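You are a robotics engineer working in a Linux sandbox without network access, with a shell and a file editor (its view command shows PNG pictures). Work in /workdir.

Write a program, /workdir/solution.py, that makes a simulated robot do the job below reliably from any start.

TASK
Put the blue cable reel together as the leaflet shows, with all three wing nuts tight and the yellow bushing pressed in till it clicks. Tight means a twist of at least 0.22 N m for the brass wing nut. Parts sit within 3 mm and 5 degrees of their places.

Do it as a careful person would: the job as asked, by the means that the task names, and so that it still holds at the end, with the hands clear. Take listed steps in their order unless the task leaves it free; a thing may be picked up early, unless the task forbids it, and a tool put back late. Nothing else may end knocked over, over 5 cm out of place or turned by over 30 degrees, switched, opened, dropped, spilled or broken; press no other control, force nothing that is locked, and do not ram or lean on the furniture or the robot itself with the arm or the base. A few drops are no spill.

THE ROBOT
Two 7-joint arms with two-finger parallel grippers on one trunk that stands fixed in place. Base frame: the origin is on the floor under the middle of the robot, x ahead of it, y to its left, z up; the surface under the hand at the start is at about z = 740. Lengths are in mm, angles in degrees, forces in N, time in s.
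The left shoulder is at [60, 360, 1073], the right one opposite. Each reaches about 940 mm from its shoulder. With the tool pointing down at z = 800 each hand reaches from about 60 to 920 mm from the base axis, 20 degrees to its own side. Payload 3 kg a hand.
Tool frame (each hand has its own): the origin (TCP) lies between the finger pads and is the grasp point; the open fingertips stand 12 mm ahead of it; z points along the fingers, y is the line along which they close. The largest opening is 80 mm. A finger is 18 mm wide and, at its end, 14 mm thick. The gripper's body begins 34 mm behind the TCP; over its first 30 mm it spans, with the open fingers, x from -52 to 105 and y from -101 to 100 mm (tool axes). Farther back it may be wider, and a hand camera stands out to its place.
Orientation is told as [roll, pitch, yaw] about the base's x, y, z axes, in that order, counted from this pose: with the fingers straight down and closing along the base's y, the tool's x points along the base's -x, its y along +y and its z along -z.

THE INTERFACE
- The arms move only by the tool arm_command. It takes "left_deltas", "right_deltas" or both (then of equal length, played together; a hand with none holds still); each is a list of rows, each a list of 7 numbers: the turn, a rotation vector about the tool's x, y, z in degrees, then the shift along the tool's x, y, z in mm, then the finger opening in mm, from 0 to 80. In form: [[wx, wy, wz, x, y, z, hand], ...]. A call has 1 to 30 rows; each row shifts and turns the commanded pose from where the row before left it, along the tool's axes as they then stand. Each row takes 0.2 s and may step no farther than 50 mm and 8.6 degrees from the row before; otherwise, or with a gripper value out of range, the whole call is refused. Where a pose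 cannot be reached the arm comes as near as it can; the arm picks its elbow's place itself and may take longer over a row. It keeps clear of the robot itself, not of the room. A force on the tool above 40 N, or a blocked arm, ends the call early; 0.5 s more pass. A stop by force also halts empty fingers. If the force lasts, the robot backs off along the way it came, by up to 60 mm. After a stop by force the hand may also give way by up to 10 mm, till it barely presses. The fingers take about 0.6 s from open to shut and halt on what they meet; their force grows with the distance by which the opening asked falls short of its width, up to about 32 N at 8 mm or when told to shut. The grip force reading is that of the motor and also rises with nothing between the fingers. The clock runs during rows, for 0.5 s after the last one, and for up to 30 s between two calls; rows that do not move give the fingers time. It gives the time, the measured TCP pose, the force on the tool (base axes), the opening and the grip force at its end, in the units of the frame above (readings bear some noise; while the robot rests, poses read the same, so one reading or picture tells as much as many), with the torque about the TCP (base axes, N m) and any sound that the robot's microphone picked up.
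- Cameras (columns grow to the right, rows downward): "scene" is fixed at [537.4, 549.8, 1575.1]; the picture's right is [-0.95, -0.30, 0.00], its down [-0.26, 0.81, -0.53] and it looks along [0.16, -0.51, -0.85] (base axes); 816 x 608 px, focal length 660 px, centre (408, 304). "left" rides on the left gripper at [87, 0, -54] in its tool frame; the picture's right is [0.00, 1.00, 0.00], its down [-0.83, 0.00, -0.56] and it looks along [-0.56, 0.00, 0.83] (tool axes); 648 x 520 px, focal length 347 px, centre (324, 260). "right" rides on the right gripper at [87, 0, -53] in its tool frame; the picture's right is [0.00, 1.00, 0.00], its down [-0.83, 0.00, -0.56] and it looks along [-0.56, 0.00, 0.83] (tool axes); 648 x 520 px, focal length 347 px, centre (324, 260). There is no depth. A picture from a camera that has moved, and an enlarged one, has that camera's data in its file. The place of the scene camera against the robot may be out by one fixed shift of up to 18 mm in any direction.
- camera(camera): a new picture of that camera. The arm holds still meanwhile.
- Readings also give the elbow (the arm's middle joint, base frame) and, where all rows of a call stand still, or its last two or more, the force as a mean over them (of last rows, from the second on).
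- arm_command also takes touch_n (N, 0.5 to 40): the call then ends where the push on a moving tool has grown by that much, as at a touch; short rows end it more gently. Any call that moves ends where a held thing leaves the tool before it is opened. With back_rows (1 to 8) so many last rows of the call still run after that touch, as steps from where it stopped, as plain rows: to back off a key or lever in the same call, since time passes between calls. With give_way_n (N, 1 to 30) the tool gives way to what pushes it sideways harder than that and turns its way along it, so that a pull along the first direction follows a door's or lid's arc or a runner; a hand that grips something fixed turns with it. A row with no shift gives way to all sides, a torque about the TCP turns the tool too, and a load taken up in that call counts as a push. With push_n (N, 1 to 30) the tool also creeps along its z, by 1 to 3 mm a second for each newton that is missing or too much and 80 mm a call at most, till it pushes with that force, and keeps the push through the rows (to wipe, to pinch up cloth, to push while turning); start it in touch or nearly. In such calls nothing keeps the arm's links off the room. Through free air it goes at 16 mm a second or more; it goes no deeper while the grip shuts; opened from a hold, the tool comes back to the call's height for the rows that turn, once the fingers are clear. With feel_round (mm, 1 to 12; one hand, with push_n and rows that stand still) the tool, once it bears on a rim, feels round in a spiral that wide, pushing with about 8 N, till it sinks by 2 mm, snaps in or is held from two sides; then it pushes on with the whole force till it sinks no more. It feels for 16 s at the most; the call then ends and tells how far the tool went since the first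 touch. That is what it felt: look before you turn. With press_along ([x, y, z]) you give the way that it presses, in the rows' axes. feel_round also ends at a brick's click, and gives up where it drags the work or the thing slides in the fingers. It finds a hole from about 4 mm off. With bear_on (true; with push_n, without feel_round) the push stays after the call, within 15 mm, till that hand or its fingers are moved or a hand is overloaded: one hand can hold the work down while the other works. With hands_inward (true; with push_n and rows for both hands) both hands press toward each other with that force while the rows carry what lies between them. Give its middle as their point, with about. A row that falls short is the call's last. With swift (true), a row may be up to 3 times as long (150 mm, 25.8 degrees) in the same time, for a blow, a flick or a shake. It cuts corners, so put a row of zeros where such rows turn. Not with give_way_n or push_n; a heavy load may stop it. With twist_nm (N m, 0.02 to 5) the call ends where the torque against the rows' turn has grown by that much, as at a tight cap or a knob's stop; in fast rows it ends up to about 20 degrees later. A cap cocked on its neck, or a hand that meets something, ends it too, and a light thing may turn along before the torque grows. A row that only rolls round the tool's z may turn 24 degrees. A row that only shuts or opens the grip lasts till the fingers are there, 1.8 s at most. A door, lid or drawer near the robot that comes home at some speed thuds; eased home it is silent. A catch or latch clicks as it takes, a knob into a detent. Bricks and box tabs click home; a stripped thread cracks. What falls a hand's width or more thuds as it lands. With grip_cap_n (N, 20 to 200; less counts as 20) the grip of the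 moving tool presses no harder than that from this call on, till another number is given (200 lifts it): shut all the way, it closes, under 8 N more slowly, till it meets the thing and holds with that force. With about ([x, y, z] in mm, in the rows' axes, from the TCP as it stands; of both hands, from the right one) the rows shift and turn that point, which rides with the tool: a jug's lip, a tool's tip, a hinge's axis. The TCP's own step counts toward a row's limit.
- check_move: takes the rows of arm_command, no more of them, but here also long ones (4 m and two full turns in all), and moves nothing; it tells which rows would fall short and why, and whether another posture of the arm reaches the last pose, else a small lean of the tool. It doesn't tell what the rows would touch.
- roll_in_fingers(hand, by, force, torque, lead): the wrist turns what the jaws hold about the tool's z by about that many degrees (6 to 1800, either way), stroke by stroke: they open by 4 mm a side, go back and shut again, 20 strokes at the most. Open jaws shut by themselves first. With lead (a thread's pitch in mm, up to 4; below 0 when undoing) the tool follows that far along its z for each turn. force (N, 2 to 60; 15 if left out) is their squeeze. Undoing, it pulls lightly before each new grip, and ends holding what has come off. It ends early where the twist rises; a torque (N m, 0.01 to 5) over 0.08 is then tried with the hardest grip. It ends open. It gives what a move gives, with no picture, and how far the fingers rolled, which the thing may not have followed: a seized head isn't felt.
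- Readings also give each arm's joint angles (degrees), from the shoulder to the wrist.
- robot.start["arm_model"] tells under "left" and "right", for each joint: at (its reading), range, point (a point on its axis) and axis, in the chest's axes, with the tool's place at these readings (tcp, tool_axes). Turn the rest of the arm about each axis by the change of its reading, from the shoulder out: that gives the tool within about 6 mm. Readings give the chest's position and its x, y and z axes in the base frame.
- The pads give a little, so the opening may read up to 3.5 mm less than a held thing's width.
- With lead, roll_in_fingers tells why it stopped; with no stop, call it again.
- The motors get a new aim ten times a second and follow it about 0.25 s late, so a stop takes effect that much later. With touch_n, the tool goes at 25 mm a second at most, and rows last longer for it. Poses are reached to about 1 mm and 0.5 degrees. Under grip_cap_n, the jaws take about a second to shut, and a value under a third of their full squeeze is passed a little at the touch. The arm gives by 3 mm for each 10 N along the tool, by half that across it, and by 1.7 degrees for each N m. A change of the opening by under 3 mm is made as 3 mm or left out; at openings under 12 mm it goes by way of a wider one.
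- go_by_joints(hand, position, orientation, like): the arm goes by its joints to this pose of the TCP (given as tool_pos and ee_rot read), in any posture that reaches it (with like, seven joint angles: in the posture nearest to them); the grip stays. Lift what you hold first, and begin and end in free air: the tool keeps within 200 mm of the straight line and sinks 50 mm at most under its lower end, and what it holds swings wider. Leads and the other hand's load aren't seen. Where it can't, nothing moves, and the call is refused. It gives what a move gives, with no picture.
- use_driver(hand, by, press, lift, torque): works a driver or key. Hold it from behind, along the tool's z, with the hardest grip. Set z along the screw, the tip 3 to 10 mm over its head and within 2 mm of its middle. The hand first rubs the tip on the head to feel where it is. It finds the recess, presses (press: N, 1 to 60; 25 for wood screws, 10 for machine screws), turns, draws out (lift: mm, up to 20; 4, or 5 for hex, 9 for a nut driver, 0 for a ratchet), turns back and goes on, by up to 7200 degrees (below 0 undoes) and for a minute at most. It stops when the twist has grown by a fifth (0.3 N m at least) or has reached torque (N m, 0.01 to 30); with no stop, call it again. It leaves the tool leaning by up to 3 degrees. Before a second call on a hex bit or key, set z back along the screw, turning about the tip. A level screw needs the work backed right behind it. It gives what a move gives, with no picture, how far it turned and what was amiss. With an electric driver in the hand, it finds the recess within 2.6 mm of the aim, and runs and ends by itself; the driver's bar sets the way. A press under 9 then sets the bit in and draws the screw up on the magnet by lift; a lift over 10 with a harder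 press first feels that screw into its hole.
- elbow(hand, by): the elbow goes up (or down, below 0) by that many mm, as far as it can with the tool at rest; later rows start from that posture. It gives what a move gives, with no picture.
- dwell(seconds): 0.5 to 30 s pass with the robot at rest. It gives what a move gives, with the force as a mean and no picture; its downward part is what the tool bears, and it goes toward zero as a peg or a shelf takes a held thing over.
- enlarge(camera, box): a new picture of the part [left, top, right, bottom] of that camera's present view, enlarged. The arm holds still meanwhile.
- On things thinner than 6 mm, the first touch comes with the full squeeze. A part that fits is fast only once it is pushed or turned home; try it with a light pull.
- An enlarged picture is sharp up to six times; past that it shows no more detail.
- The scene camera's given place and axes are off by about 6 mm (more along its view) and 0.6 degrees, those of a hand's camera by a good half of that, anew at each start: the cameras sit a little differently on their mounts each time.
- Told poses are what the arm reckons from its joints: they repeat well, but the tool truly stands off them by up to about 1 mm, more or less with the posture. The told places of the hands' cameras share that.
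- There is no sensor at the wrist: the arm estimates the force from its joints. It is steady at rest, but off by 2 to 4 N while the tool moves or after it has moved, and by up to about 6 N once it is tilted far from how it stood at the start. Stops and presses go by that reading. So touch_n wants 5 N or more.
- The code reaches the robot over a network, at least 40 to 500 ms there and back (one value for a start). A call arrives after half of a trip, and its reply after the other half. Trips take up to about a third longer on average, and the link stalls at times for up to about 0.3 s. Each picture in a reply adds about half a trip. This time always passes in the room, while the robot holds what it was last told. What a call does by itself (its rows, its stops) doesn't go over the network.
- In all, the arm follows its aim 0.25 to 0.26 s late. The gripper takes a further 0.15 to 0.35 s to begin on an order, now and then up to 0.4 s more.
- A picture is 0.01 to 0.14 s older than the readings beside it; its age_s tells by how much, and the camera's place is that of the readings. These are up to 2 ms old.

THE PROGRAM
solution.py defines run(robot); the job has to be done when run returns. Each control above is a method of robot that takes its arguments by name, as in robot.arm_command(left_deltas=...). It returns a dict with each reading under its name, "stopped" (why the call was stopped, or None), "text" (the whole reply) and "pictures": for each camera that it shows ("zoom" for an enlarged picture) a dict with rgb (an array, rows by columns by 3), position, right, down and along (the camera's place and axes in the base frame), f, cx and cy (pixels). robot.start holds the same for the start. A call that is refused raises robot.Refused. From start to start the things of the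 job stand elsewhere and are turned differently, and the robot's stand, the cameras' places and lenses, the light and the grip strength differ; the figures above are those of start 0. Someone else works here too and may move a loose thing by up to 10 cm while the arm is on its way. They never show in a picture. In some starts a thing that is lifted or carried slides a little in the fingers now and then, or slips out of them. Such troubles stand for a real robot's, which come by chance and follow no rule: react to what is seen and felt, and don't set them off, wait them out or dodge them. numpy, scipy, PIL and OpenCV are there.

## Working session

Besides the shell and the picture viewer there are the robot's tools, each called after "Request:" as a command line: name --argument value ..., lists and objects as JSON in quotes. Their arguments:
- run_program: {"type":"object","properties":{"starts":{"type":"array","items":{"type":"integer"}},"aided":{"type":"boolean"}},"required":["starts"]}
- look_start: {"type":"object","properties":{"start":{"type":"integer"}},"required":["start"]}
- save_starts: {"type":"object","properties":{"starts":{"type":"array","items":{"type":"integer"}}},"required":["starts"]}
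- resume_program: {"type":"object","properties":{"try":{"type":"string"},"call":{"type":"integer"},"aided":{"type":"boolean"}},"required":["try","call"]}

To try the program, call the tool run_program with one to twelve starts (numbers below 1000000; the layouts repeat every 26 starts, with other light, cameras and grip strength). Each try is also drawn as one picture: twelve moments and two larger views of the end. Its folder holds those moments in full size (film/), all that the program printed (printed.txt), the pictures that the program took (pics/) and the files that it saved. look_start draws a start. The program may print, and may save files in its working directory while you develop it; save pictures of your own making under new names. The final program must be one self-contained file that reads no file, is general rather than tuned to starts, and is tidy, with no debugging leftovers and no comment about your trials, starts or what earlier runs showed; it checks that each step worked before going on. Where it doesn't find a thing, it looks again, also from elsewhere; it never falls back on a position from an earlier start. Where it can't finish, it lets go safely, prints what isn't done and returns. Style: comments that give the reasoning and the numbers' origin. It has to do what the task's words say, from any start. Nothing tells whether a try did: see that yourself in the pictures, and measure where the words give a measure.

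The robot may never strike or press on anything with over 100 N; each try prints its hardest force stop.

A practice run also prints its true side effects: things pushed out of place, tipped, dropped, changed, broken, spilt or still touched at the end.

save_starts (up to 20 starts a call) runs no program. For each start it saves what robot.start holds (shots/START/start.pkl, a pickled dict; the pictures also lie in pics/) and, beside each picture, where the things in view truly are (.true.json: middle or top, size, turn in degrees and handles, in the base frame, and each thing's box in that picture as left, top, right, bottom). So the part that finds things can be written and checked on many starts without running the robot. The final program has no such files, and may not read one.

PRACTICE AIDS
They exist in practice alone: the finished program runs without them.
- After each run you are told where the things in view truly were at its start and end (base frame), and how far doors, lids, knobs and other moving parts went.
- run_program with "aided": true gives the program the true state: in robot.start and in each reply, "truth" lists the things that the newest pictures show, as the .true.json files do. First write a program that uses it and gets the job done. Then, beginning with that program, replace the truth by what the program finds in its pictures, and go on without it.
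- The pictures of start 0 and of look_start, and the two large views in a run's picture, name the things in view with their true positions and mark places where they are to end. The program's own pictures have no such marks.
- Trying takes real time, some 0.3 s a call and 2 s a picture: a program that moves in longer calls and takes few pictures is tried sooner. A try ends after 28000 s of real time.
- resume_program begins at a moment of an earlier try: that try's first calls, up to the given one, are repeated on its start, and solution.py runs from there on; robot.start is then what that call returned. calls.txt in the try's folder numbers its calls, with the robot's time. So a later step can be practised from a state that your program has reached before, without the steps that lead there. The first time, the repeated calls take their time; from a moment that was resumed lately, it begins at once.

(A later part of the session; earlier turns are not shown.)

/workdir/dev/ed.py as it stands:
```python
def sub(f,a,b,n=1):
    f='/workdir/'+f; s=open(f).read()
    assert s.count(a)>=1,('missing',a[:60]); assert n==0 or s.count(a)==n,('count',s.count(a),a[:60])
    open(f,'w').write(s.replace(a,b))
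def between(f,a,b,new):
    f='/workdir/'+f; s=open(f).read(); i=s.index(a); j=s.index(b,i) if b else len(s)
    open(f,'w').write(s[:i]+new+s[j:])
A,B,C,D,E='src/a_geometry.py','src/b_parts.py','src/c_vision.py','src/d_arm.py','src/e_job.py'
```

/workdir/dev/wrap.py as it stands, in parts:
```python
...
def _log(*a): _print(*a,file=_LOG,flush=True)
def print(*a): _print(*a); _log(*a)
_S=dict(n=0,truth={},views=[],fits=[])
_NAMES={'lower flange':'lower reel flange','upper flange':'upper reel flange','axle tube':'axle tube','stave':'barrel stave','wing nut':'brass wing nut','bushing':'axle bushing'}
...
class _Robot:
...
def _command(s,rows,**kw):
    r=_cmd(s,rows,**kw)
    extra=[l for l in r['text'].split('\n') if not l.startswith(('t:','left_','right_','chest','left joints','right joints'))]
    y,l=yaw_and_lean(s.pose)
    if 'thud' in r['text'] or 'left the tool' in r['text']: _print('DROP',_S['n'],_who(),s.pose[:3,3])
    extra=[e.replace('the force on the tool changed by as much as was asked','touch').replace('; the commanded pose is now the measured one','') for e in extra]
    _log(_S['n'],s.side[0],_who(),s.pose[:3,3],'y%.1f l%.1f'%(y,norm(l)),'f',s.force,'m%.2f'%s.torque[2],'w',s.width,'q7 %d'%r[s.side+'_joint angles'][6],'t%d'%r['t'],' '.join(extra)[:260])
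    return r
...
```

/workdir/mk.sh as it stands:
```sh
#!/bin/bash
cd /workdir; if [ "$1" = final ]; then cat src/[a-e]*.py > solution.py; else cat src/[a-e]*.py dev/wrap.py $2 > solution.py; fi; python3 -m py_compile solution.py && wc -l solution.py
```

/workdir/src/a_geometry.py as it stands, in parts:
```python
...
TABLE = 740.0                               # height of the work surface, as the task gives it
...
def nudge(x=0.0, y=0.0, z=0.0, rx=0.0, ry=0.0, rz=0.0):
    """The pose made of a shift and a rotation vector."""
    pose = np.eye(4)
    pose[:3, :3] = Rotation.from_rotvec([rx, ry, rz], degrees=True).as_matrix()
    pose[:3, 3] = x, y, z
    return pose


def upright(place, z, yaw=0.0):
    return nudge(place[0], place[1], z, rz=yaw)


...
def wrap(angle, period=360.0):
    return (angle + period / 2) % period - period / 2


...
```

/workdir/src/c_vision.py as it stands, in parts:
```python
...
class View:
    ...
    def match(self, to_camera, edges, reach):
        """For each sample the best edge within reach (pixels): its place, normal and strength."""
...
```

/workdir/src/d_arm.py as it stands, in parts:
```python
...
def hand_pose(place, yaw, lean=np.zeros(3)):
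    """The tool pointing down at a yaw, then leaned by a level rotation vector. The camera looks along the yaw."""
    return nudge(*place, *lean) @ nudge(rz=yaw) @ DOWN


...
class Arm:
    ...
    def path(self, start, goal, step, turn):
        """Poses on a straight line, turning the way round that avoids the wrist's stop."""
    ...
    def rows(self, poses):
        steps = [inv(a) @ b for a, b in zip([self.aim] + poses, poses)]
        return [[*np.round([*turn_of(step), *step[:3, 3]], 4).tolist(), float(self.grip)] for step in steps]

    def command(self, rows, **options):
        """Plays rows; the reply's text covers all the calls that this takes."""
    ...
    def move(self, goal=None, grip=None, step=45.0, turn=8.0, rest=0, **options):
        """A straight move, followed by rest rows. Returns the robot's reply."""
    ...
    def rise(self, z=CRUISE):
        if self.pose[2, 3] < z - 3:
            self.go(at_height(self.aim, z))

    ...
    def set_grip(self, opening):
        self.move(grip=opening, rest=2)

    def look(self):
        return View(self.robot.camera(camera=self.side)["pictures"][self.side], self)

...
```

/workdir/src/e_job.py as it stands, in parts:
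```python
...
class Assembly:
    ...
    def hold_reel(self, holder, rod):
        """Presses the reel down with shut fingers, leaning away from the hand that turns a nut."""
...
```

View /workdir/pics/m.png

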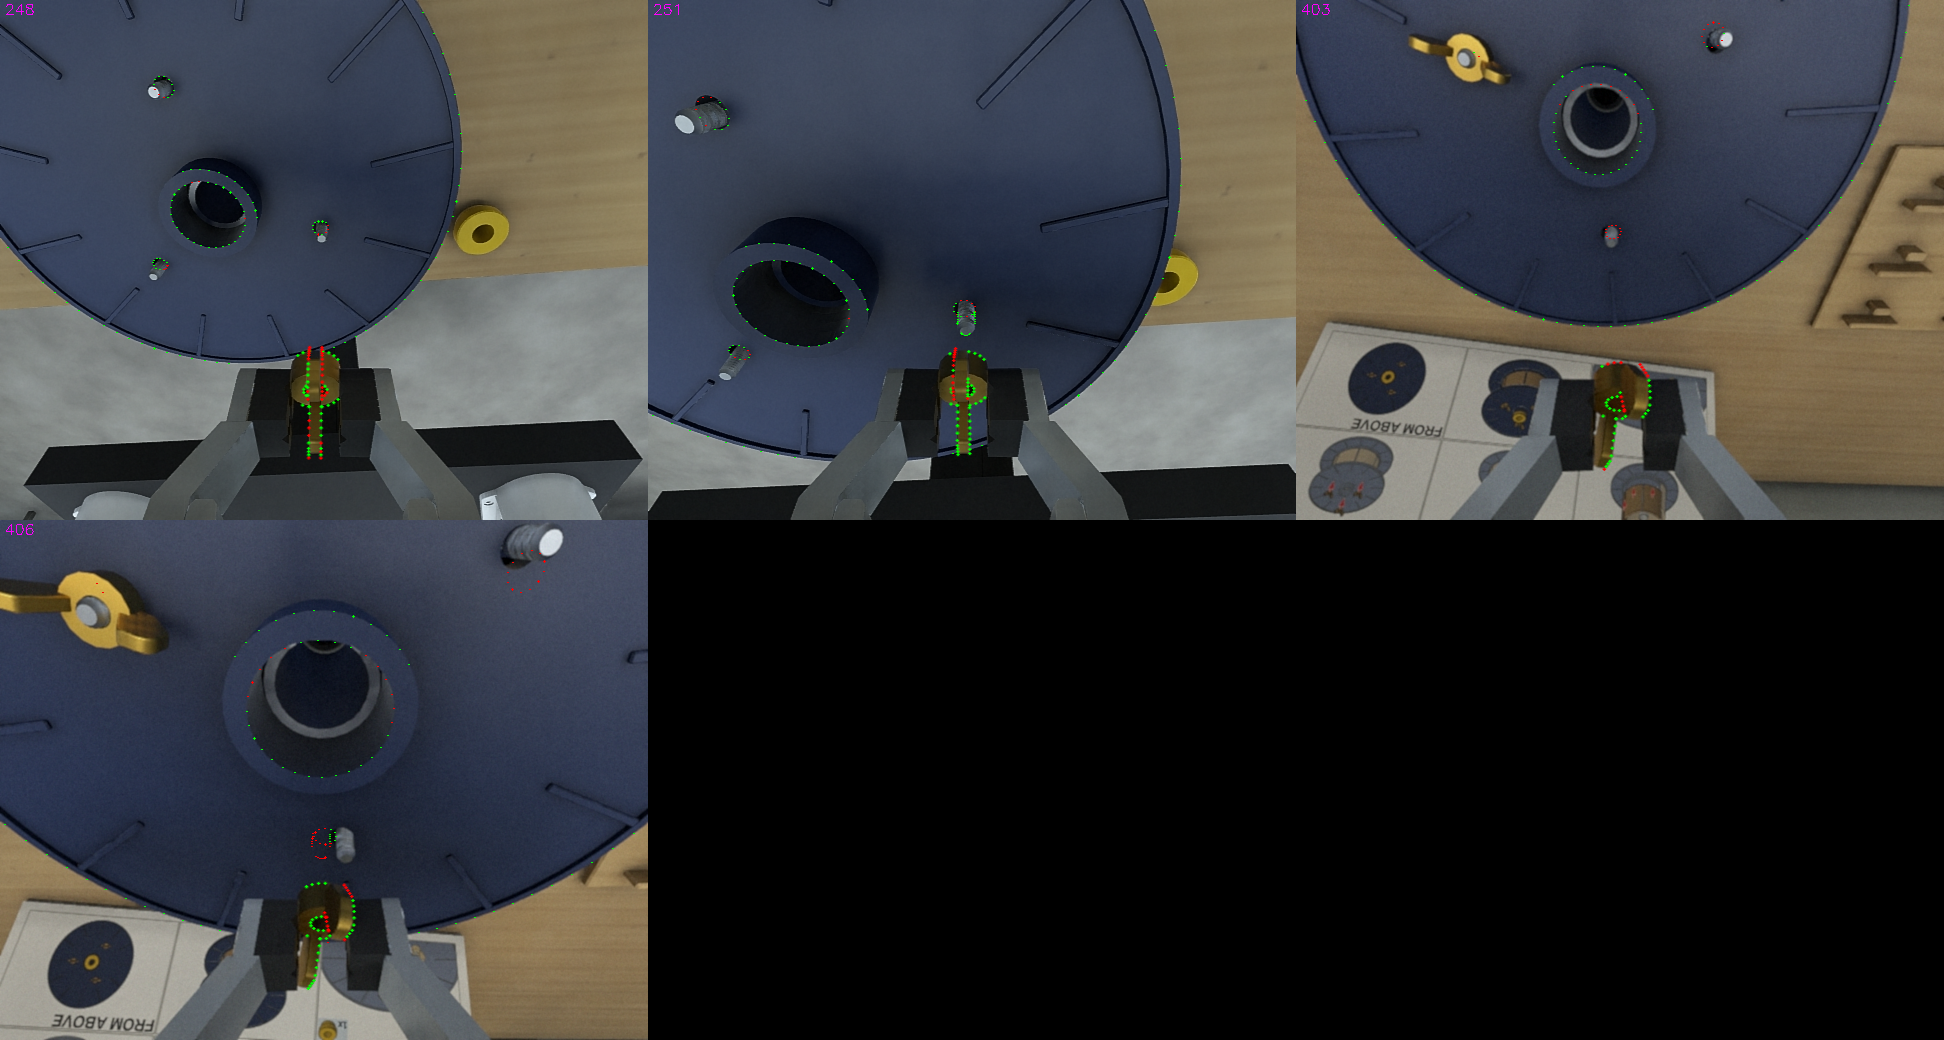

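```bash
cd /workdir; ls runs; for r in 017 018 019; do echo == $r; wc -l runs/${r}_start0/printed.txt; tail -42 runs/${r}_start0/printed.txt | cut -c1-170 | head -42; done
```

```text
002_start0
003_start0
004_start0
005_start0
006_start0
007_start0
008_start0
009_start0
010_start0
011_start0
012_start0
013_start0
014_start0
015_start0
016_start0
017_start0
018_start0
019_start0
020_start0
021_start0
022_start3
022_start4
023_start3
023_start4
== 017
252 runs/017_start0/printed.txt
      other [5.1, -2.9, 9.0] [4.92, -2.7, 9.07] ['left_mean force', 'right_mean force']
   TRUE [([658.0, -53.0, 860.0], 111.0)] [([668.0, 0.0, 801.0], -101.0), ([669.0, -1.0, 851.0], -101.0)] other [5.1, -2.9, 9.0] [687.1, 86.3, 865.7]
r more13 at [657.7 -53.8 867.3] [0.2, -0.3, 67.3] err [-1.7  0.2 -0.3] f [-6.4 -2.4  2.5] m [-0.09, 0.1, 0.84] w 15.7 31.4 q7 -43.3 t 485.4 
      other [6.3, -3.9, 10.2] [6.52, -4.05, 10.2] ['left_mean force', 'right_mean force']
r more13 at [657.6 -53.8 867.3] [0.3, -0.3, 58.9] err [-1.8  0.2 -0.3] f [-6.  -0.4  1.5] m [-0.17, 0.13, 1.13] w 16.1 31.9 q7 -35.6 t 487.1 
      other [6.7, -4.1, 10.0] [6.67, -4.08, 10.04] ['left_mean force', 'right_mean force']
r more13 at [656.9 -54.  867.2] [0.2, -0.1, 50.5] err [-2.5 -0.  -0.4] f [-7.4 -1.2  1.5] m [0.07, -0.05, 1.54] w 18.5 31.9 q7 -27.7 t 488.9 
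      other [6.7, -3.1, 10.0] [6.91, -3.33, 10.01] ['left_mean force', 'right_mean force']
r more13 at [657.  -55.1 867.2] [0.2, 0.0, 39.5] err [-2.4 -1.1 -0.4] f [-5.9 -1.8  0.1] m [-0.02, 0.23, 0.61] w 20.3 32.5 q7 -17.7 t 490.6 
      other [6.3, 1.3, 10.1] [7.49, 0.22, 8.79] ['left_mean force', 'right_mean force']
r more13 at [657.5 -56.  867. ] [0.5, -0.1, 30.6] err [-1.9 -2.  -0.6] f [-7.5 -2.9  0.1] m [-0.23, 0.02, 0.53] w 21.3 32.6 q7 -10.8 t 492.4 
      other [5.5, 2.0, 11.2] [6.58, 1.74, 10.13] ['left_mean force', 'right_mean force']
   TRUE [([661.0, -50.0, 860.0], 91.0)] [([673.0, 3.0, 801.0], -102.0), ([674.0, 2.0, 851.0], -102.0)] other [5.5, 2.0, 11.2] [688.7, 89.1, 865.8]
r more13 at [657.7 -56.2 867.1] [0.2, 0.3, 21.5] err [-1.7 -2.2 -0.5] f [-6.5 -4.7 -0.5] m [0.05, 0.05, 0.51] w 22.4 32.4 q7 -2.1 t 494.5 
      other [7.9, 1.6, 10.3] [7.85, 1.63, 10.24] ['left_mean force', 'right_mean force']
r more13 at [658.3 -55.8 866.8] [0.6, -0.1, 12.0] err [-1.1 -1.8 -0.8] f [-5.  -3.3 -1.4] m [0.01, 0.07, 0.35] w 22.4 32.0 q7 6.2 t 496.2 
      other [7.2, 1.9, 10.6] [7.29, 1.86, 10.43] ['left_mean force', 'right_mean force']
r more13 at [658.  -53.7 867.6] [0.3, -0.1, 2.8] err [-1.4  0.3  0. ] f [-3.6  0.9 -0.6] m [0.03, 0.09, 0.12] w 9.4 32.2 q7 15.2 t 498.0 
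      other [4.5, -2.2, 9.7] [4.22, -1.73, 10.98] ['left_mean force', 'right_mean force']
r more13 at [659.4 -53.7 867.1] [0.2, -0.3, 2.2] err [-0.   0.3 -0.5] f [-0.7 -0.1 -0.3] m [0.13, -0.21, 0.07] w 0.0 25.1 q7 15.9 t 498.6 ['stopped in row 1 (right hand):
      other [3.4, -3.2, 10.5] None []
r more13 at [659.1 -54.1 867.4] [0.2, -0.3, -6.7] err [-0.3 -0.1 -0.2] f [ 1.3  1.4 -0.1] m [-0.1, 0.04, 0.07] w 0.0 25.1 q7 24.1 t 500.3 
      other [3.6, -3.2, 10.1] [3.56, -3.19, 10.1] ['left_mean force', 'right_mean force']
   TRUE [([679.0, -54.0, 860.0], 99.0)] [([683.0, 0.0, 801.0], -95.0), ([685.0, -1.0, 851.0], -94.0)] other [3.6, -3.2, 10.1] [686.8, 86.8, 865.7]
r more13 at [659.2 -53.6 867.1] [0.3, -0.3, -15.7] err [-0.2  0.4 -0.5] f [-0.4  0.8 -0.2] m [-0.04, -0.11, 0.01] w 0.0 25.2 q7 32.3 t 502.4 
      other [3.6, -3.2, 10.1] [3.46, -3.12, 10.17] ['left_mean force', 'right_mean force']
r more13 at [658.9 -53.8 866.8] [0.4, -0.3, -24.8] err [-0.5  0.2 -0.8] f [ 0.3  1.5 -0.1] m [-0.12, -0.06, 0.07] w 0.0 25.1 q7 40.6 t 504.2 
      other [3.3, -3.1, 10.2] [3.33, -3.06, 10.16] ['left_mean force', 'right_mean force']
r more13 at [659.3 -53.4 867.5] [0.4, -0.3, -33.8] err [-0.1  0.6 -0.1] f [ 0.6  1.1 -1.2] m [-0.03, 0.06, 0.04] w 0.0 25.1 q7 49.0 t 505.9 
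      other [3.3, -3.0, 10.1] [3.42, -3.09, 10.09] ['left_mean force', 'right_mean force']
r more13 at [659.3 -51.5 867.9] [0.4, 0.0, -42.6] err [-0.1  2.5  0.3] f [-0.9  3.4  1.9] m [0.03, 0.01, 0.08] w 0.0 24.8 q7 57.0 t 507.6 
      other [3.5, -3.1, 9.9] [3.7, -3.1, 9.93] ['left_mean force', 'right_mean force']
r more13 at [659.2 -49.7 867.8] [0.3, 0.1, -51.7] err [-0.2  4.3  0.2] f [-0.2  5.7 -1. ] m [0.15, -0.08, 0.14] w 0.0 25.0 q7 65.5 t 509.4 
      other [3.6, -3.4, 10.1] [3.58, -3.4, 10.05] ['left_mean force', 'right_mean force']
   TRUE [([679.0, -54.0, 860.0], 99.0)] [([683.0, 0.0, 801.0], -95.0), ([685.0, -1.0, 851.0], -94.0)] other [3.6, -3.4, 10.1] [686.8, 86.9, 865.6]
r more13 at [658.7 -49.1 868. ] [0.4, 0.5, -59.8] err [-0.7  4.9  0.4] f [-0.8  8.3 -0.2] m [0.05, -0.15, 0.31] w 0.0 24.7 q7 72.8 t 511.5 
      other [3.0, -5.2, 10.5] [2.87, -5.17, 10.56] ['left_mean force', 'right_mean force']
r open at [658.3 -49.2 868. ] [0.4, 0.6, -59.9] err [-0.4 -0.1  0. ] f [-1.6 -1.8  0. ] m [0.05, -0.15, 0.11] w 23.8 0.0 q7 72.9 t 513.7 
r back at [660.3 -59.  889.5] [-0.4, 0.1, 119.8] err [ 1.6 -9.9 21.5] f [0.1 0.2 1.2] m [-0.01, -0.04, 0.13] w 24.1 0.0 q7 -91.1 t 517.1 
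r go at [660.2 -54.9 871.6] [-0.3, 0.0, 119.6] err [ 0.6 -0.7  3.9] f [-2.3 -4.7 10.1] m [-0.05, -0.13, 0.16] w 23.1 0.1 q7 -91.2 t 518.5 
r go at [659.8 -54.  867.5] [0.2, 0.0, 120.1] err [-0.   0.4 -1.6] f [ 0.4  0.4 -0.1] m [-0.11, 0.1, 0.13] w 0.0 23.8 q7 -91.6 t 520.0 
l go at [683.7 115.9 919.6] [0.0, -38.1, -99.9] err [-1.2 -0.3 -6.1] f [ 1.4 -1.7  0.3] m [0.41, -0.11, 0.04] w 0.0 21.8 q7 -114.0 t 521.1 
== 018
105 runs/018_start0/printed.txt
    fit locate<detect stave [3, 5, 8, 10, 13, 15, 18, 20] 0.29 [883.5 121.7 747.9] y5.9 t0.0 ERR [  30.7 -159.7    0.4] y-11.1 truetilt 0 
    fit locate<detect wing nut [3, 5, 8, 10, 13, 15, 18, 20] 0.51 [ 646.4 -347.7  740.2] y71.9 t0.0 ERR [-1.6 -1.7  0.7] y-0.1 truetilt 0 
    fit locate<detect wing nut [3, 5, 8, 10, 13, 15, 18, 20] 0.32 [581.2 242.  740. ] y89.3 t0.0 ERR [ 3.2 -1.   0.5] y0.3 truetilt 0 
    fit locate<detect wing nut [3, 5, 8, 10, 13, 15, 18, 20] 0.23 [836.3  -9.6 740.1] y80.7 t0.0 ERR [ 258.3 -252.6    0.6] y-8.3 truetilt 0 
    fit locate<detect wing nut [3, 5, 8, 10, 13, 15, 18, 20] 0.28 [699.8 -14.5 740. ] y-68.7 t0.0 ERR [ 121.8 -257.5    0.5] y22.3 truetilt 0 
    fit locate<detect wing nut [3, 5, 8, 10, 13, 15, 18, 20] 0.24 [836.5  -0.7 740. ] y78.9 t0.0 ERR [ 258.5 -243.7    0.5] y-10.1 truetilt 0 
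    fit locate<detect wing nut [3, 5, 8, 10, 13, 15, 18, 20] 0.09 [ 851.2 -279.2  740. ] y-38.7 t0.0 ERR [203.2  66.8   0.5] y69.3 truetilt 0 
21 l park<arm_for [479.6 400.7 999.7] y-0.1 l0.0 f [ 1.5 -1.4 -0.3] m-0.10 w 80.1 q7 -10 t73 
22 r look_round<survey [ 610.5 -349.8 1014.7] y-0.2 l0.2 f [ 1.3  1.  -0.1] m0.08 w 80.1 q7 2 t75 
24 r look_round<survey [ 707.9 -419.1 1014.6] y80.3 l0.2 f [-1.   0.   1.2] m0.07 w 80.1 q7 -80 t78 
26 l look_round<survey [ 611.   349.6 1014.8] y-0.3 l0.1 f [ 1.  -0.5 -0.3] m-0.15 w 80.1 q7 2 t81 
28 l look_round<survey [ 707.5  419.5 1014.9] y-79.9 l0.1 f [ 0.2 -1.2 -0.4] m-0.03 w 80.1 q7 -79 t84 
    fit locate<detect lower flange [3, 5, 8, 10, 13, 15, 18, 20, 23, 25, 27, 29] 0.45 [765.4  12.5 741.3] y19.1 t0.0 ERR [0.4 4.5 1.3] y0.1 truetilt 0 
    fit locate<detect lower flange [3, 5, 8, 10, 13, 15, 18, 20, 23, 25, 27, 29] 0.09 [ 838.6 -284.8  740.1] y-16.4 t0.0 ERR [  73.6 -292.8    0.1] y-35.4 truetilt 0 
    fit locate<detect lower flange [3, 5, 8, 10, 13, 15, 18, 20, 23, 25, 27, 29] 0.16 [790.6 284.8 740. ] y3.1 t0.0 ERR [ 25.6 276.8  -0. ] y-15.9 truetilt 0 
    fit locate<detect lower flange [3, 5, 8, 10, 13, 15, 18, 20, 23, 25, 27, 29] 0.07 [552.3 303.5 740. ] y4.9 t0.0 ERR [-212.7  295.5   -0. ] y-14.1 truetilt 0 
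    fit locate<detect upper flange [3, 5, 8, 10, 13, 15, 18, 20, 23, 25, 27, 29] 0.19 [759.5  17.2 739.8] y30.4 t0.0 ERR [-69.5 299.2   0.3] y-5.6 truetilt 0 
    fit locate<detect upper flange [3, 5, 8, 10, 13, 15, 18, 20, 23, 25, 27, 29] 0.52 [ 832.1 -281.7  740.3] y36.7 t0.0 ERR [3.1 0.3 0.8] y0.7 truetilt 0 
    fit locate<detect upper flange [3, 5, 8, 10, 13, 15, 18, 20, 23, 25, 27, 29] 0.13 [693.4 288.8 740.1] y-39.7 t0.0 ERR [-135.6  570.8    0.6] y44.3 truetilt 0 
    fit locate<detect upper flange [3, 5, 8, 10, 13, 15, 18, 20, 23, 25, 27, 29] 0.12 [792. 321. 740.] y23.1 t0.0 ERR [-37.  603.    0.5] y-12.9 truetilt 0 
    fit locate<detect axle tube [3, 5, 8, 10, 13, 15, 18, 20, 23, 25, 27, 29] 0.21 [619.2 205.  740. ] y-0.0 t0.0 ERR [ -0.8 -10.    0.5] y0.0 truetilt 0 
    fit locate<detect axle tube [3, 5, 8, 10, 13, 15, 18, 20, 23, 25, 27, 29] 0.18 [585.9 211.3 740. ] y0.0 t0.0 ERR [-34.1  -3.7   0.5] y0.0 truetilt 0 
    fit locate<detect axle tube [3, 5, 8, 10, 13, 15, 18, 20, 23, 25, 27, 29] 0.24 [738.8 -27.8 739.9] y0.0 t0.0 ERR [ 118.8 -242.8    0.4] y0.0 truetilt 0 
    fit locate<detect axle tube [3, 5, 8, 10, 13, 15, 18, 20, 23, 25, 27, 29] 0.19 [758.6  63.8 739.9] y0.0 t0.0 ERR [ 138.6 -151.2    0.4] y0.0 truetilt 0 
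    fit locate<detect stave [3, 5, 8, 10, 13, 15, 18, 20, 23, 25, 27, 29] 0.63 [734.2 247.7 747.8] y16.8 t0.0 ERR [1.5 2.6 0.3] y-0.2 truetilt 0 
    fit locate<detect stave [3, 5, 8, 10, 13, 15, 18, 20, 23, 25, 27, 29] 0.62 [793.2 265.7 748.3] y16.1 t0.0 ERR [0.4 1.6 0.8] y-0.9 truetilt 0 
    fit locate<detect stave [3, 5, 8, 10, 13, 15, 18, 20, 23, 25, 27, 29] 0.64 [852.5 284.  748.5] y17.0 t0.0 ERR [-0.2  1.9  1. ] y-0.0 truetilt 0 
    fit locate<detect stave [3, 5, 8, 10, 13, 15, 18, 20, 23, 25, 27, 29] 0.60 [763.9 365.6 748.1] y18.7 t0.0 ERR [1.2 2.3 0.6] y1.7 truetilt 0 
    fit locate<detect stave [3, 5, 8, 10, 13, 15, 18, 20, 23, 25, 27, 29] 0.65 [703.7 347.7 748.2] y19.6 t0.0 ERR [2.1 2.4 0.7] y2.6 truetilt 0 
    fit locate<detect stave [3, 5, 8, 10, 13, 15, 18, 20, 23, 25, 27, 29] 0.55 [823.2 383.3 748. ] y20.2 t0.0 ERR [0.6 1.  0.5] y3.2 truetilt 0 
    fit locate<detect stave [3, 5, 8, 10, 13, 15, 18, 20, 23, 25, 27, 29] 0.41 [713.9  80.6 748.1] y-179.0 t0.0 ERR [ -11.2 -163.3    0.6] y164.0 truetilt 0 
    fit locate<detect stave [3, 5, 8, 10, 13, 15, 18, 20, 23, 25, 27, 29] 0.22 [952.   91.3 748.1] y133.7 t0.0 ERR [ 105.7 -192.5    0.6] y116.7 truetilt 0 
    fit locate<detect stave [3, 5, 8, 10, 13, 15, 18, 20, 23, 25, 27, 29] 0.34 [812.9  28.8 748. ] y1.4 t0.0 ERR [  80.  -215.3    0.5] y-15.6 truetilt 0 
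    fit locate<detect wing nut [3, 5, 8, 10, 13, 15, 18, 20, 23, 25, 27, 29] 0.52 [ 646.3 -347.5  740.2] y72.5 t0.0 ERR [-1.7 -1.5  0.7] y0.5 truetilt 0 
    fit locate<detect wing nut [3, 5, 8, 10, 13, 15, 18, 20, 23, 25, 27, 29] 0.33 [581.1 242.1 740. ] y89.2 t0.0 ERR [ 3.1 -0.9  0.5] y0.2 truetilt 0 
    fit locate<detect wing nut [3, 5, 8, 10, 13, 15, 18, 20, 23, 25, 27, 29] 0.32 [569.7 375.2 740. ] y74.4 t0.0 ERR [3.7 4.2 0.5] y-0.6 truetilt 0 
    fit locate<detect wing nut [3, 5, 8, 10, 13, 15, 18, 20, 23, 25, 27, 29] 0.20 [839.4 -15.1 740.1] y32.7 t0.0 ERR [ 261.4 -258.1    0.6] y-56.3 truetilt 0 
    fit locate<detect wing nut [3, 5, 8, 10, 13, 15, 18, 20, 23, 25, 27, 29] 0.27 [837.4   9.6 740. ] y89.7 t0.0 ERR [ 259.4 -233.4    0.5] y0.7 truetilt 0 
    fit locate<detect wing nut [3, 5, 8, 10, 13, 15, 18, 20, 23, 25, 27, 29] 0.16 [ 641.  -255.8  740. ] y-51.0 t0.0 ERR [-7.  90.2  0.5] y57.0 truetilt 0 
Stopped: could not find every lower flange, upper flange, axle tube, stave, wing nut. Not done: finding the parts, drawing the lower flange near, checking the cameras, ax
30 l park<run [479.7 400.  999.7] y0.1 l0.2 f [ 1.2 -0.4 -0.2] m-0.07 w 80.1 q7 -12 t108 
31 r park<run [ 479.7 -400.4 1000.7] y-0.1 l0.2 f [1.1 1.7 0.5] m0.05 w 80.1 q7 -10 t111 
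== 019
80 runs/019_start0/printed.txt
    fit locate<detect wing nut [3] 0.80 [ 646.7 -349.6  740. ] y76.0 t0.0 ERR [-1.3 -3.6  0.5] y4.0 truetilt 0 
    fit locate<detect wing nut [7] 0.59 [580.3 246.7 740. ] y88.7 t0.0 ERR [2.3 3.7 0.5] y-0.3 truetilt 0 
    fit locate<detect wing nut [9] 0.76 [580.9 241.9 740. ] y87.1 t0.0 ERR [ 2.9 -1.1  0.5] y-1.9 truetilt 0 
    fit locate<detect wing nut [9] 0.60 [570.1 369.4 740. ] y74.7 t0.0 ERR [ 4.1 -1.6  0.5] y-0.3 truetilt 0 
    fit locate<detect wing nut [7] 0.79 [569.7 374.6 740. ] y74.2 t0.0 ERR [3.7 3.6 0.5] y-0.8 truetilt 0 
    fit locate<detect wing nut [3] 0.38 [699.7  -2.2 740. ] y-73.5 t0.0 ERR [ 121.7 -245.2    0.5] y17.5 truetilt 0 
    fit locate<detect wing nut [7] 0.38 [699.2 -10.  740. ] y-75.1 t0.0 ERR [ 121.2 -253.     0.5] y15.9 truetilt 0 
    fit locate<detect wing nut [7] 0.29 [698.   -0.7 740. ] y97.9 t0.0 ERR [ 120.  -243.7    0.5] y8.9 truetilt 0 
    fit locate<detect wing nut [3] 0.34 [698.3  20.2 740. ] y-81.7 t0.0 ERR [ 120.3 -222.8    0.5] y9.3 truetilt 0 
    fit locate<detect bushing [3] 0.89 [ 651.5 -250.5  740. ] y0.0 t0.0 ERR [-0.5 -0.5  0. ] y0.0 truetilt 0 
    fit locate<detect bushing [5] 0.95 [ 650.4 -247.2  740. ] y-0.0 t0.0 ERR [-1.6  2.8  0. ] y0.0 truetilt 0 
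    fit locate<detect bushing [7] 0.17 [769.3 132.4 740. ] y0.0 t0.0 ERR [117.3 382.4  -0. ] y0.0 truetilt 0 
    fit locate<detect bushing [9] 0.33 [773.3 137.7 740. ] y-0.0 t0.0 ERR [121.3 387.7   0. ] y0.0 truetilt 0 
    fit locate<detect bushing [3] 0.31 [ 653.3 -222.   740. ] y-0.0 t0.0 ERR [ 1.3 28.   0. ] y0.0 truetilt 0 
    fit locate<detect bushing [5] 0.16 [ 655.9 -218.2  740. ] y0.0 t0.0 ERR [ 3.9 31.8  0. ] y0.0 truetilt 0 
    fit locate<detect bushing [5] 0.21 [ 846.1 -265.2  740. ] y0.0 t0.0 ERR [194.1 -15.2   0. ] y0.0 truetilt 0 
    fit locate<detect bushing [3] 0.17 [ 836.5 -280.2  740. ] y0.0 t0.0 ERR [184.5 -30.2  -0. ] y0.0 truetilt 0 
10 r look_round<survey [ 670.  -119.9 1015.6] y0.1 l0.2 f [-0.2  0.3 -0.2] m0.12 w 80.1 q7 22 t32 
12 r look_round<survey [ 757.9 -248.  1015.8] y79.8 l0.1 f [-0.2  1.9 -0.1] m0.12 w 80.1 q7 -67 t35 
14 r park<arm_for [ 479.5 -400.7  999.5] y0.0 l0.1 f [1.4 1.1 0.1] m0.14 w 80.1 q7 -6 t38 
15 l look_round<survey [ 669.9  120.  1014.9] y0.3 l0.3 f [ 1.5 -0.2 -0.6] m0.00 w 80.1 q7 23 t41 
17 l look_round<survey [ 757.4  248.3 1015.3] y-79.9 l0.4 f [ 0.3 -0.5 -0.2] m-0.22 w 80.1 q7 -67 t45 
    fit locate<detect upper flange [16] 0.34 [759.   11.7 740. ] y29.8 t0.0 ERR [-70.  293.7   0.5] y-6.2 truetilt 0 
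    fit locate<detect upper flange [11] 0.61 [761.3   8.2 739.8] y11.2 t0.0 ERR [-67.7 290.2   0.3] y-24.8 truetilt 0 
    fit locate<detect upper flange [18] 0.49 [770.4  17.5 740. ] y-29.1 t0.0 ERR [-58.6 299.5   0.5] y54.9 truetilt 0 
    fit locate<detect upper flange [13] 0.45 [ 830.3 -283.5  740.1] y36.5 t0.0 ERR [ 1.3 -1.5  0.6] y0.5 truetilt 0 
    fit locate<detect upper flange [5] 0.49 [ 832.2 -280.6  740.1] y36.4 t0.0 ERR [3.2 1.4 0.6] y0.4 truetilt 0 
    fit locate<detect upper flange [11] 0.52 [ 832.2 -286.6  740.1] y36.7 t0.0 ERR [ 3.2 -4.6  0.6] y0.7 truetilt 0 
19 l park<arm_for [479.8 399.3 999.8] y0.3 l0.2 f [ 0.7 -0.7  0.5] m-0.12 w 80.1 q7 -5 t52 
20 r look_round<survey [ 610.2 -349.6 1015. ] y0.1 l0.1 f [ 0.4 -0.6  0. ] m0.00 w 80.1 q7 1 t54 
22 r look_round<survey [ 697.3 -478.1 1015.3] y80.3 l0.2 f [-0.9  1.1  0. ] m0.15 w 80.1 q7 -89 t57 
24 l look_round<survey [ 611.   349.7 1015.2] y0.2 l0.2 f [-0.1 -0.3 -0.2] m0.01 w 80.1 q7 1 t59 
26 l look_round<survey [ 696.8  477.9 1015.7] y-80.3 l0.1 f [ 1.1 -2.1  0.3] m-0.13 w 80.1 q7 -88 t63 
    fit locate<detect upper flange [16] 0.34 [759.   11.7 740. ] y29.8 t0.0 ERR [-70.  293.7   0.5] y-6.2 truetilt 0 
    fit locate<detect upper flange [11] 0.61 [761.3   8.2 739.8] y11.2 t0.0 ERR [-67.7 290.2   0.3] y-24.8 truetilt 0 
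    fit locate<detect upper flange [18] 0.49 [770.4  17.5 740. ] y-29.1 t0.0 ERR [-58.6 299.5   0.5] y54.9 truetilt 0 
    fit locate<detect upper flange [13] 0.45 [ 830.3 -283.5  740.1] y36.5 t0.0 ERR [ 1.3 -1.5  0.6] y0.5 truetilt 0 
    fit locate<detect upper flange [5] 0.49 [ 832.2 -280.6  740.1] y36.4 t0.0 ERR [3.2 1.4 0.6] y0.4 truetilt 0 
    fit locate<detect upper flange [11] 0.53 [ 832.2 -286.6  740.1] y36.6 t0.0 ERR [ 3.2 -4.6  0.6] y0.6 truetilt 0 
Stopped: could not find every upper flange. Not done: finding the parts, drawing the lower flange near, checking the cameras, axle tube, drawing the lower flange near, st
28 l park<run [479.9 400.7 999.8] y-0.1 l0.2 f [ 0.9 -1.1  0.1] m-0.08 w 80.1 q7 -8 t70 
29 r park<run [ 480.5 -400.  1000.2] y-0.2 l0.1 f [ 0.8 -1.  -0.1] m0.07 w 80.1 q7 -7 t73 
```

```bash
cd /workdir; grep -E "^r (more|turn|tw)|TRUE" runs/017_start0/printed.txt | head -62 | awk '/TRUE/{print; next}{match($0,/m \[[^]]*\]/); m=substr($0,RSTART,RLENGTH); match($0,/w [0-9.]+ [0-9.]+/); print $2,$9,m,substr($0,RSTART,RLENGTH)}' | cut -c1-110 | paste - - | column -t -s$'\t' | cut -c1-200; grep -l roll_in runs/0*/solution.py
```

```text
bash: column: command not found
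```

```bash
cd /workdir; python3 - <<'E'
import re
for l in open('runs/017_start0/printed.txt'):
    m=re.match(r'r (\w+) at \[([^]]*)\] \[([^]]*)\].* m \[([^]]*)\] w (\S+)',l)
    if m and m[1].startswith('more'): print('%s:%s/%s/w%s'%(m[1][4:],m[3].split()[-1],m[4].split()[-1],m[5]),end='  ')
    elif 'TRUE' in l: print('\n',l[3:45],end='\n')
E
```

```text
10:110.8/0.28/w13.6  10:101.6/0.21/w13.6  10:93.0/0.14/w13.6  10:84.1/0.14/w13.6  10:74.8/0.15/w13.6  
 TRUE [([659.0, -55.0, 861.0], -107.0)] [([
10:66.0/0.24/w13.6  10:56.8/0.27/w13.6  10:47.9/0.05/w13.6  10:38.7/0.08/w13.6  10:30.0/0.14/w13.6  
 TRUE [([659.0, -55.0, 861.0], -152.0)] [([
10:21.0/0.12/w13.6  10:12.1/0.07/w13.6  10:2.7/0.16/w13.6  10:-6.0/0.06/w13.6  10:-15.2/0.15/w13.6  
 TRUE [([659.0, -55.0, 861.0], 163.0)] [([6
10:-24.0/0.1/w13.6  10:-33.1/0.08/w13.6  10:-42.1/0.1/w13.6  10:-50.9/0.1/w13.6  10:-59.9/0.08/w13.6  
 TRUE [([659.0, -55.0, 861.0], 119.0)] [([6
11:111.1/0.03/w13.6  11:102.0/0.01/w13.6  11:93.2/-0.07/w13.6  11:83.9/0.04/w13.6  11:75.0/0.15/w13.6  
 TRUE [([659.0, -55.0, 861.0], 73.0)] [([66
11:66.0/0.11/w13.6  11:57.2/0.11/w13.6  11:48.2/0.17/w13.6  11:38.9/0.12/w13.6  11:30.1/-0.02/w13.6  
 TRUE [([659.0, -55.0, 860.0], 28.0)] [([66
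11:21.1/-0.02/w13.6  11:12.2/0.08/w13.6  11:2.9/0.31/w13.6  11:-5.8/0.05/w13.6  11:-15.0/0.18/w13.6  
 TRUE [([659.0, -55.0, 860.0], -17.0)] [([6
11:-23.8/0.1/w13.6  11:-33.0/0.16/w13.6  11:-41.9/0.16/w13.6  11:-50.8/0.03/w13.6  11:-60.1/-0.04/w13.3  
 TRUE [([659.0, -55.0, 860.0], -44.0)] [([6
12:111.4/0.34/w12.9  12:102.0/0.32/w13.3  12:93.3/0.26/w13.3  12:84.4/0.22/w13.3  12:75.2/0.2/w13.3  
 TRUE [([659.0, -54.0, 860.0], -77.0)] [([6
12:66.5/0.3/w13.3  12:57.6/0.36/w13.3  12:48.5/0.5/w13.6  12:39.2/0.4/w13.3  12:30.1/0.31/w13.3  
 TRUE [([659.0, -54.0, 860.0], -121.0)] [([
12:21.6/0.53/w13.3  12:12.8/0.59/w13.6  12:3.6/0.35/w13.6  12:-5.5/0.52/w13.6  12:-14.3/0.49/w13.6  
 TRUE [([659.0, -54.0, 860.0], -164.0)] [([
12:-23.2/0.56/w13.6  12:-32.3/0.6/w14.0  12:-40.8/0.76/w14.0  12:-49.9/0.65/w14.0  12:-58.6/0.97/w14.0  
 TRUE [([658.0, -54.0, 860.0], 154.0)] [([6
13:111.9/0.71/w14.3  13:103.6/1.04/w15.4  13:94.0/0.72/w15.0  13:85.5/0.72/w15.4  13:76.2/0.79/w15.4  
 TRUE [([658.0, -53.0, 860.0], 111.0)] [([6
13:67.3/0.84/w15.7  13:58.9/1.13/w16.1  13:50.5/1.54/w18.5  13:39.5/0.61/w20.3  13:30.6/0.53/w21.3  
 TRUE [([661.0, -50.0, 860.0], 91.0)] [([67
13:21.5/0.51/w22.4  13:12.0/0.35/w22.4  13:2.8/0.12/w9.4  13:2.2/0.07/w0.0  13:-6.7/0.07/w0.0  
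 TRUE [([679.0, -54.0, 860.0], 99.0)] [([68
13:-15.7/0.01/w0.0  13:-24.8/0.07/w0.0  13:-33.8/0.04/w0.0  13:-42.6/0.08/w0.0  13:-51.7/0.14/w0.0  
 TRUE [([679.0, -54.0, 860.0], 99.0)] [([68
13:-59.8/0.31/w0.0  
```

```bash
cd /workdir; cat > dev/x1.py <<'E'
def run(robot):
    robot=_Robot(robot)
    job=Assembly(robot); arm,holder=job.right,job.left
    job.reel=upright((677.2,2.6),TABLE,9.3)
    arm.grip=0
    def tr():
        v=arm.look()
        _log('   TRUE',[(t['name'][:9],t['centre'],t['yaw']) for t in v.truth if t['name'] in('brass wing nut','upper reel flange') and t['centre'][2]>800])
    rod=np.array([658.5,-49.7])
    arm.set_grip(22)
    tr()
    z=874.5
    top=lambda yaw,dz=0: hand_pose((*rod,z+dz),yaw)
    def roll(by,**kw):
        return arm.command(arm.rows([arm.aim@nudge(rz=by*k/9) for k in range(1,10)]),**kw)
    arm.move(top(185),grip=18,rest=2)
    for s in range(16):
        if s==8: job.hold_reel(holder,np.array([*rod,851]))
        t0=_time.time()
        if s<10:
            r=arm.move(top(-25),turn=23.5,twist_nm=0.4)
        else:
            for yaw in(115,80,45,10,-25):
                r=arm.move(top(yaw),turn=12,rest=1)
                _log('      gf',r['right_grasp_force'],[robot.dwell(seconds=0.5)['right_ft_torque'][2] for _ in range(2)])
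            if arm.width>21: break
        z-=0.45*(z>870)
        ps=[top(-20,12),top(-20,17)]+arm.path(top(-20,17),top(185,17),45,23.5)+[top(185,17),top(185,10),top(185,5),top(185)]
        arm.command(arm.rows(ps)); arm.aim=ps[-1]
        _log('   stroke',s,'real %.1f'%(_time.time()-t0))
        if s in(1,3,7,11,12,13): tr()
    tr()
    arm.move(arm.aim@nudge(rz=-15)); arm.rise(); tr()
E
python3 - <<'E'
exec(open('/workdir/dev/ed.py').read())
sub('dev/wrap.py',"'t%d'%r['t'],","'t%d r%d'%(r['t'],_time.time()-_T0),")
sub('dev/wrap.py',"_S=dict(","_T0=_time.time()\n_S=dict(")
E
./mk.sh dev dev/x1.py; sed -n 254,257p runs/023_start4/calls.txt
```

```text
1335 solution.py
254 419.3 s arm_command
255 436.5 s arm_command
256 439.6 s arm_command
257 441.2 s arm_command
```

Request:
resume_program --try "023_start4" --call 255 --aided true

```text
start 4: the program ran to its end; ended at 655 s after 134 calls; force stops 0; side effects: rl up is still touched; picture: runs/024_start4/film.png
truly, at the start (base frame, mm): lower reel flange middle [724.0, 18.0, 801.0], turned -106.0 degrees; barrel stave middle [723.0, 373.0, 795.0], turned -88.0 degrees; barrel stave middle [786.0, 376.0, 795.0], turned -88.0 degrees; barrel stave middle [849.0, 378.0, 795.0], turned -88.0 degrees; barrel stave middle [728.0, 269.0, 795.0], turned -88.0 degrees; barrel stave middle [791.0, 272.0, 795.0], turned -88.0 degrees; barrel stave middle [854.0, 274.0, 795.0], turned -88.0 degrees; axle tube middle [596.0, 207.0, 785.0], turned -86.0 degrees; upper reel flange middle [783.0, -286.0, 755.0], turned -89.0 degrees; axle bushing middle [594.0, -177.0, 751.0], turned -65.0 degrees; brass wing nut middle [645.0, 218.0, 749.0], turned -120.0 degrees; brass wing nut middle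 [638.0, 282.0, 749.0], turned -72.0 degrees; brass wing nut middle [622.0, -308.0, 749.0], turned -111.0 degrees
truly, at the end (base frame, mm): lower reel flange middle [710.0, 15.0, 801.0], turned -101.0 degrees; barrel stave middle [776.0, 3.0, 795.0], turned -100.0 degrees; barrel stave middle [733.0, -49.0, 795.0], turned -160.0 degrees; barrel stave middle [666.0, -36.0, 795.0], turned 139.0 degrees; barrel stave middle [753.0, 66.0, 795.0], turned -40.0 degrees; barrel stave middle [688.0, 78.0, 795.0], turned 19.0 degrees; axle tube middle [710.0, 14.0, 802.0], turned -97.0 degrees; upper reel flange middle [710.0, 13.0, 851.0], turned -101.0 degrees; axle bushing middle [594.0, -177.0, 751.0], turned -65.0 degrees; brass wing nut middle [645.0, 218.0, 749.0], turned -120.0 degrees; brass wing nut middle [638.0, 282.0, 749.0], turned -72.0 degrees; brass wing nut middle [700.0, -39.0, 860.0], turned -165.0 degrees; stave comb middle [792.0, 324.0, 752.0], turned -87.0 degrees; leaflet middle [1042.0, -77.0, 873.0], turned -97.0 degrees
DROP 85 run<<module> [658.9 -53.6 869. ]
```

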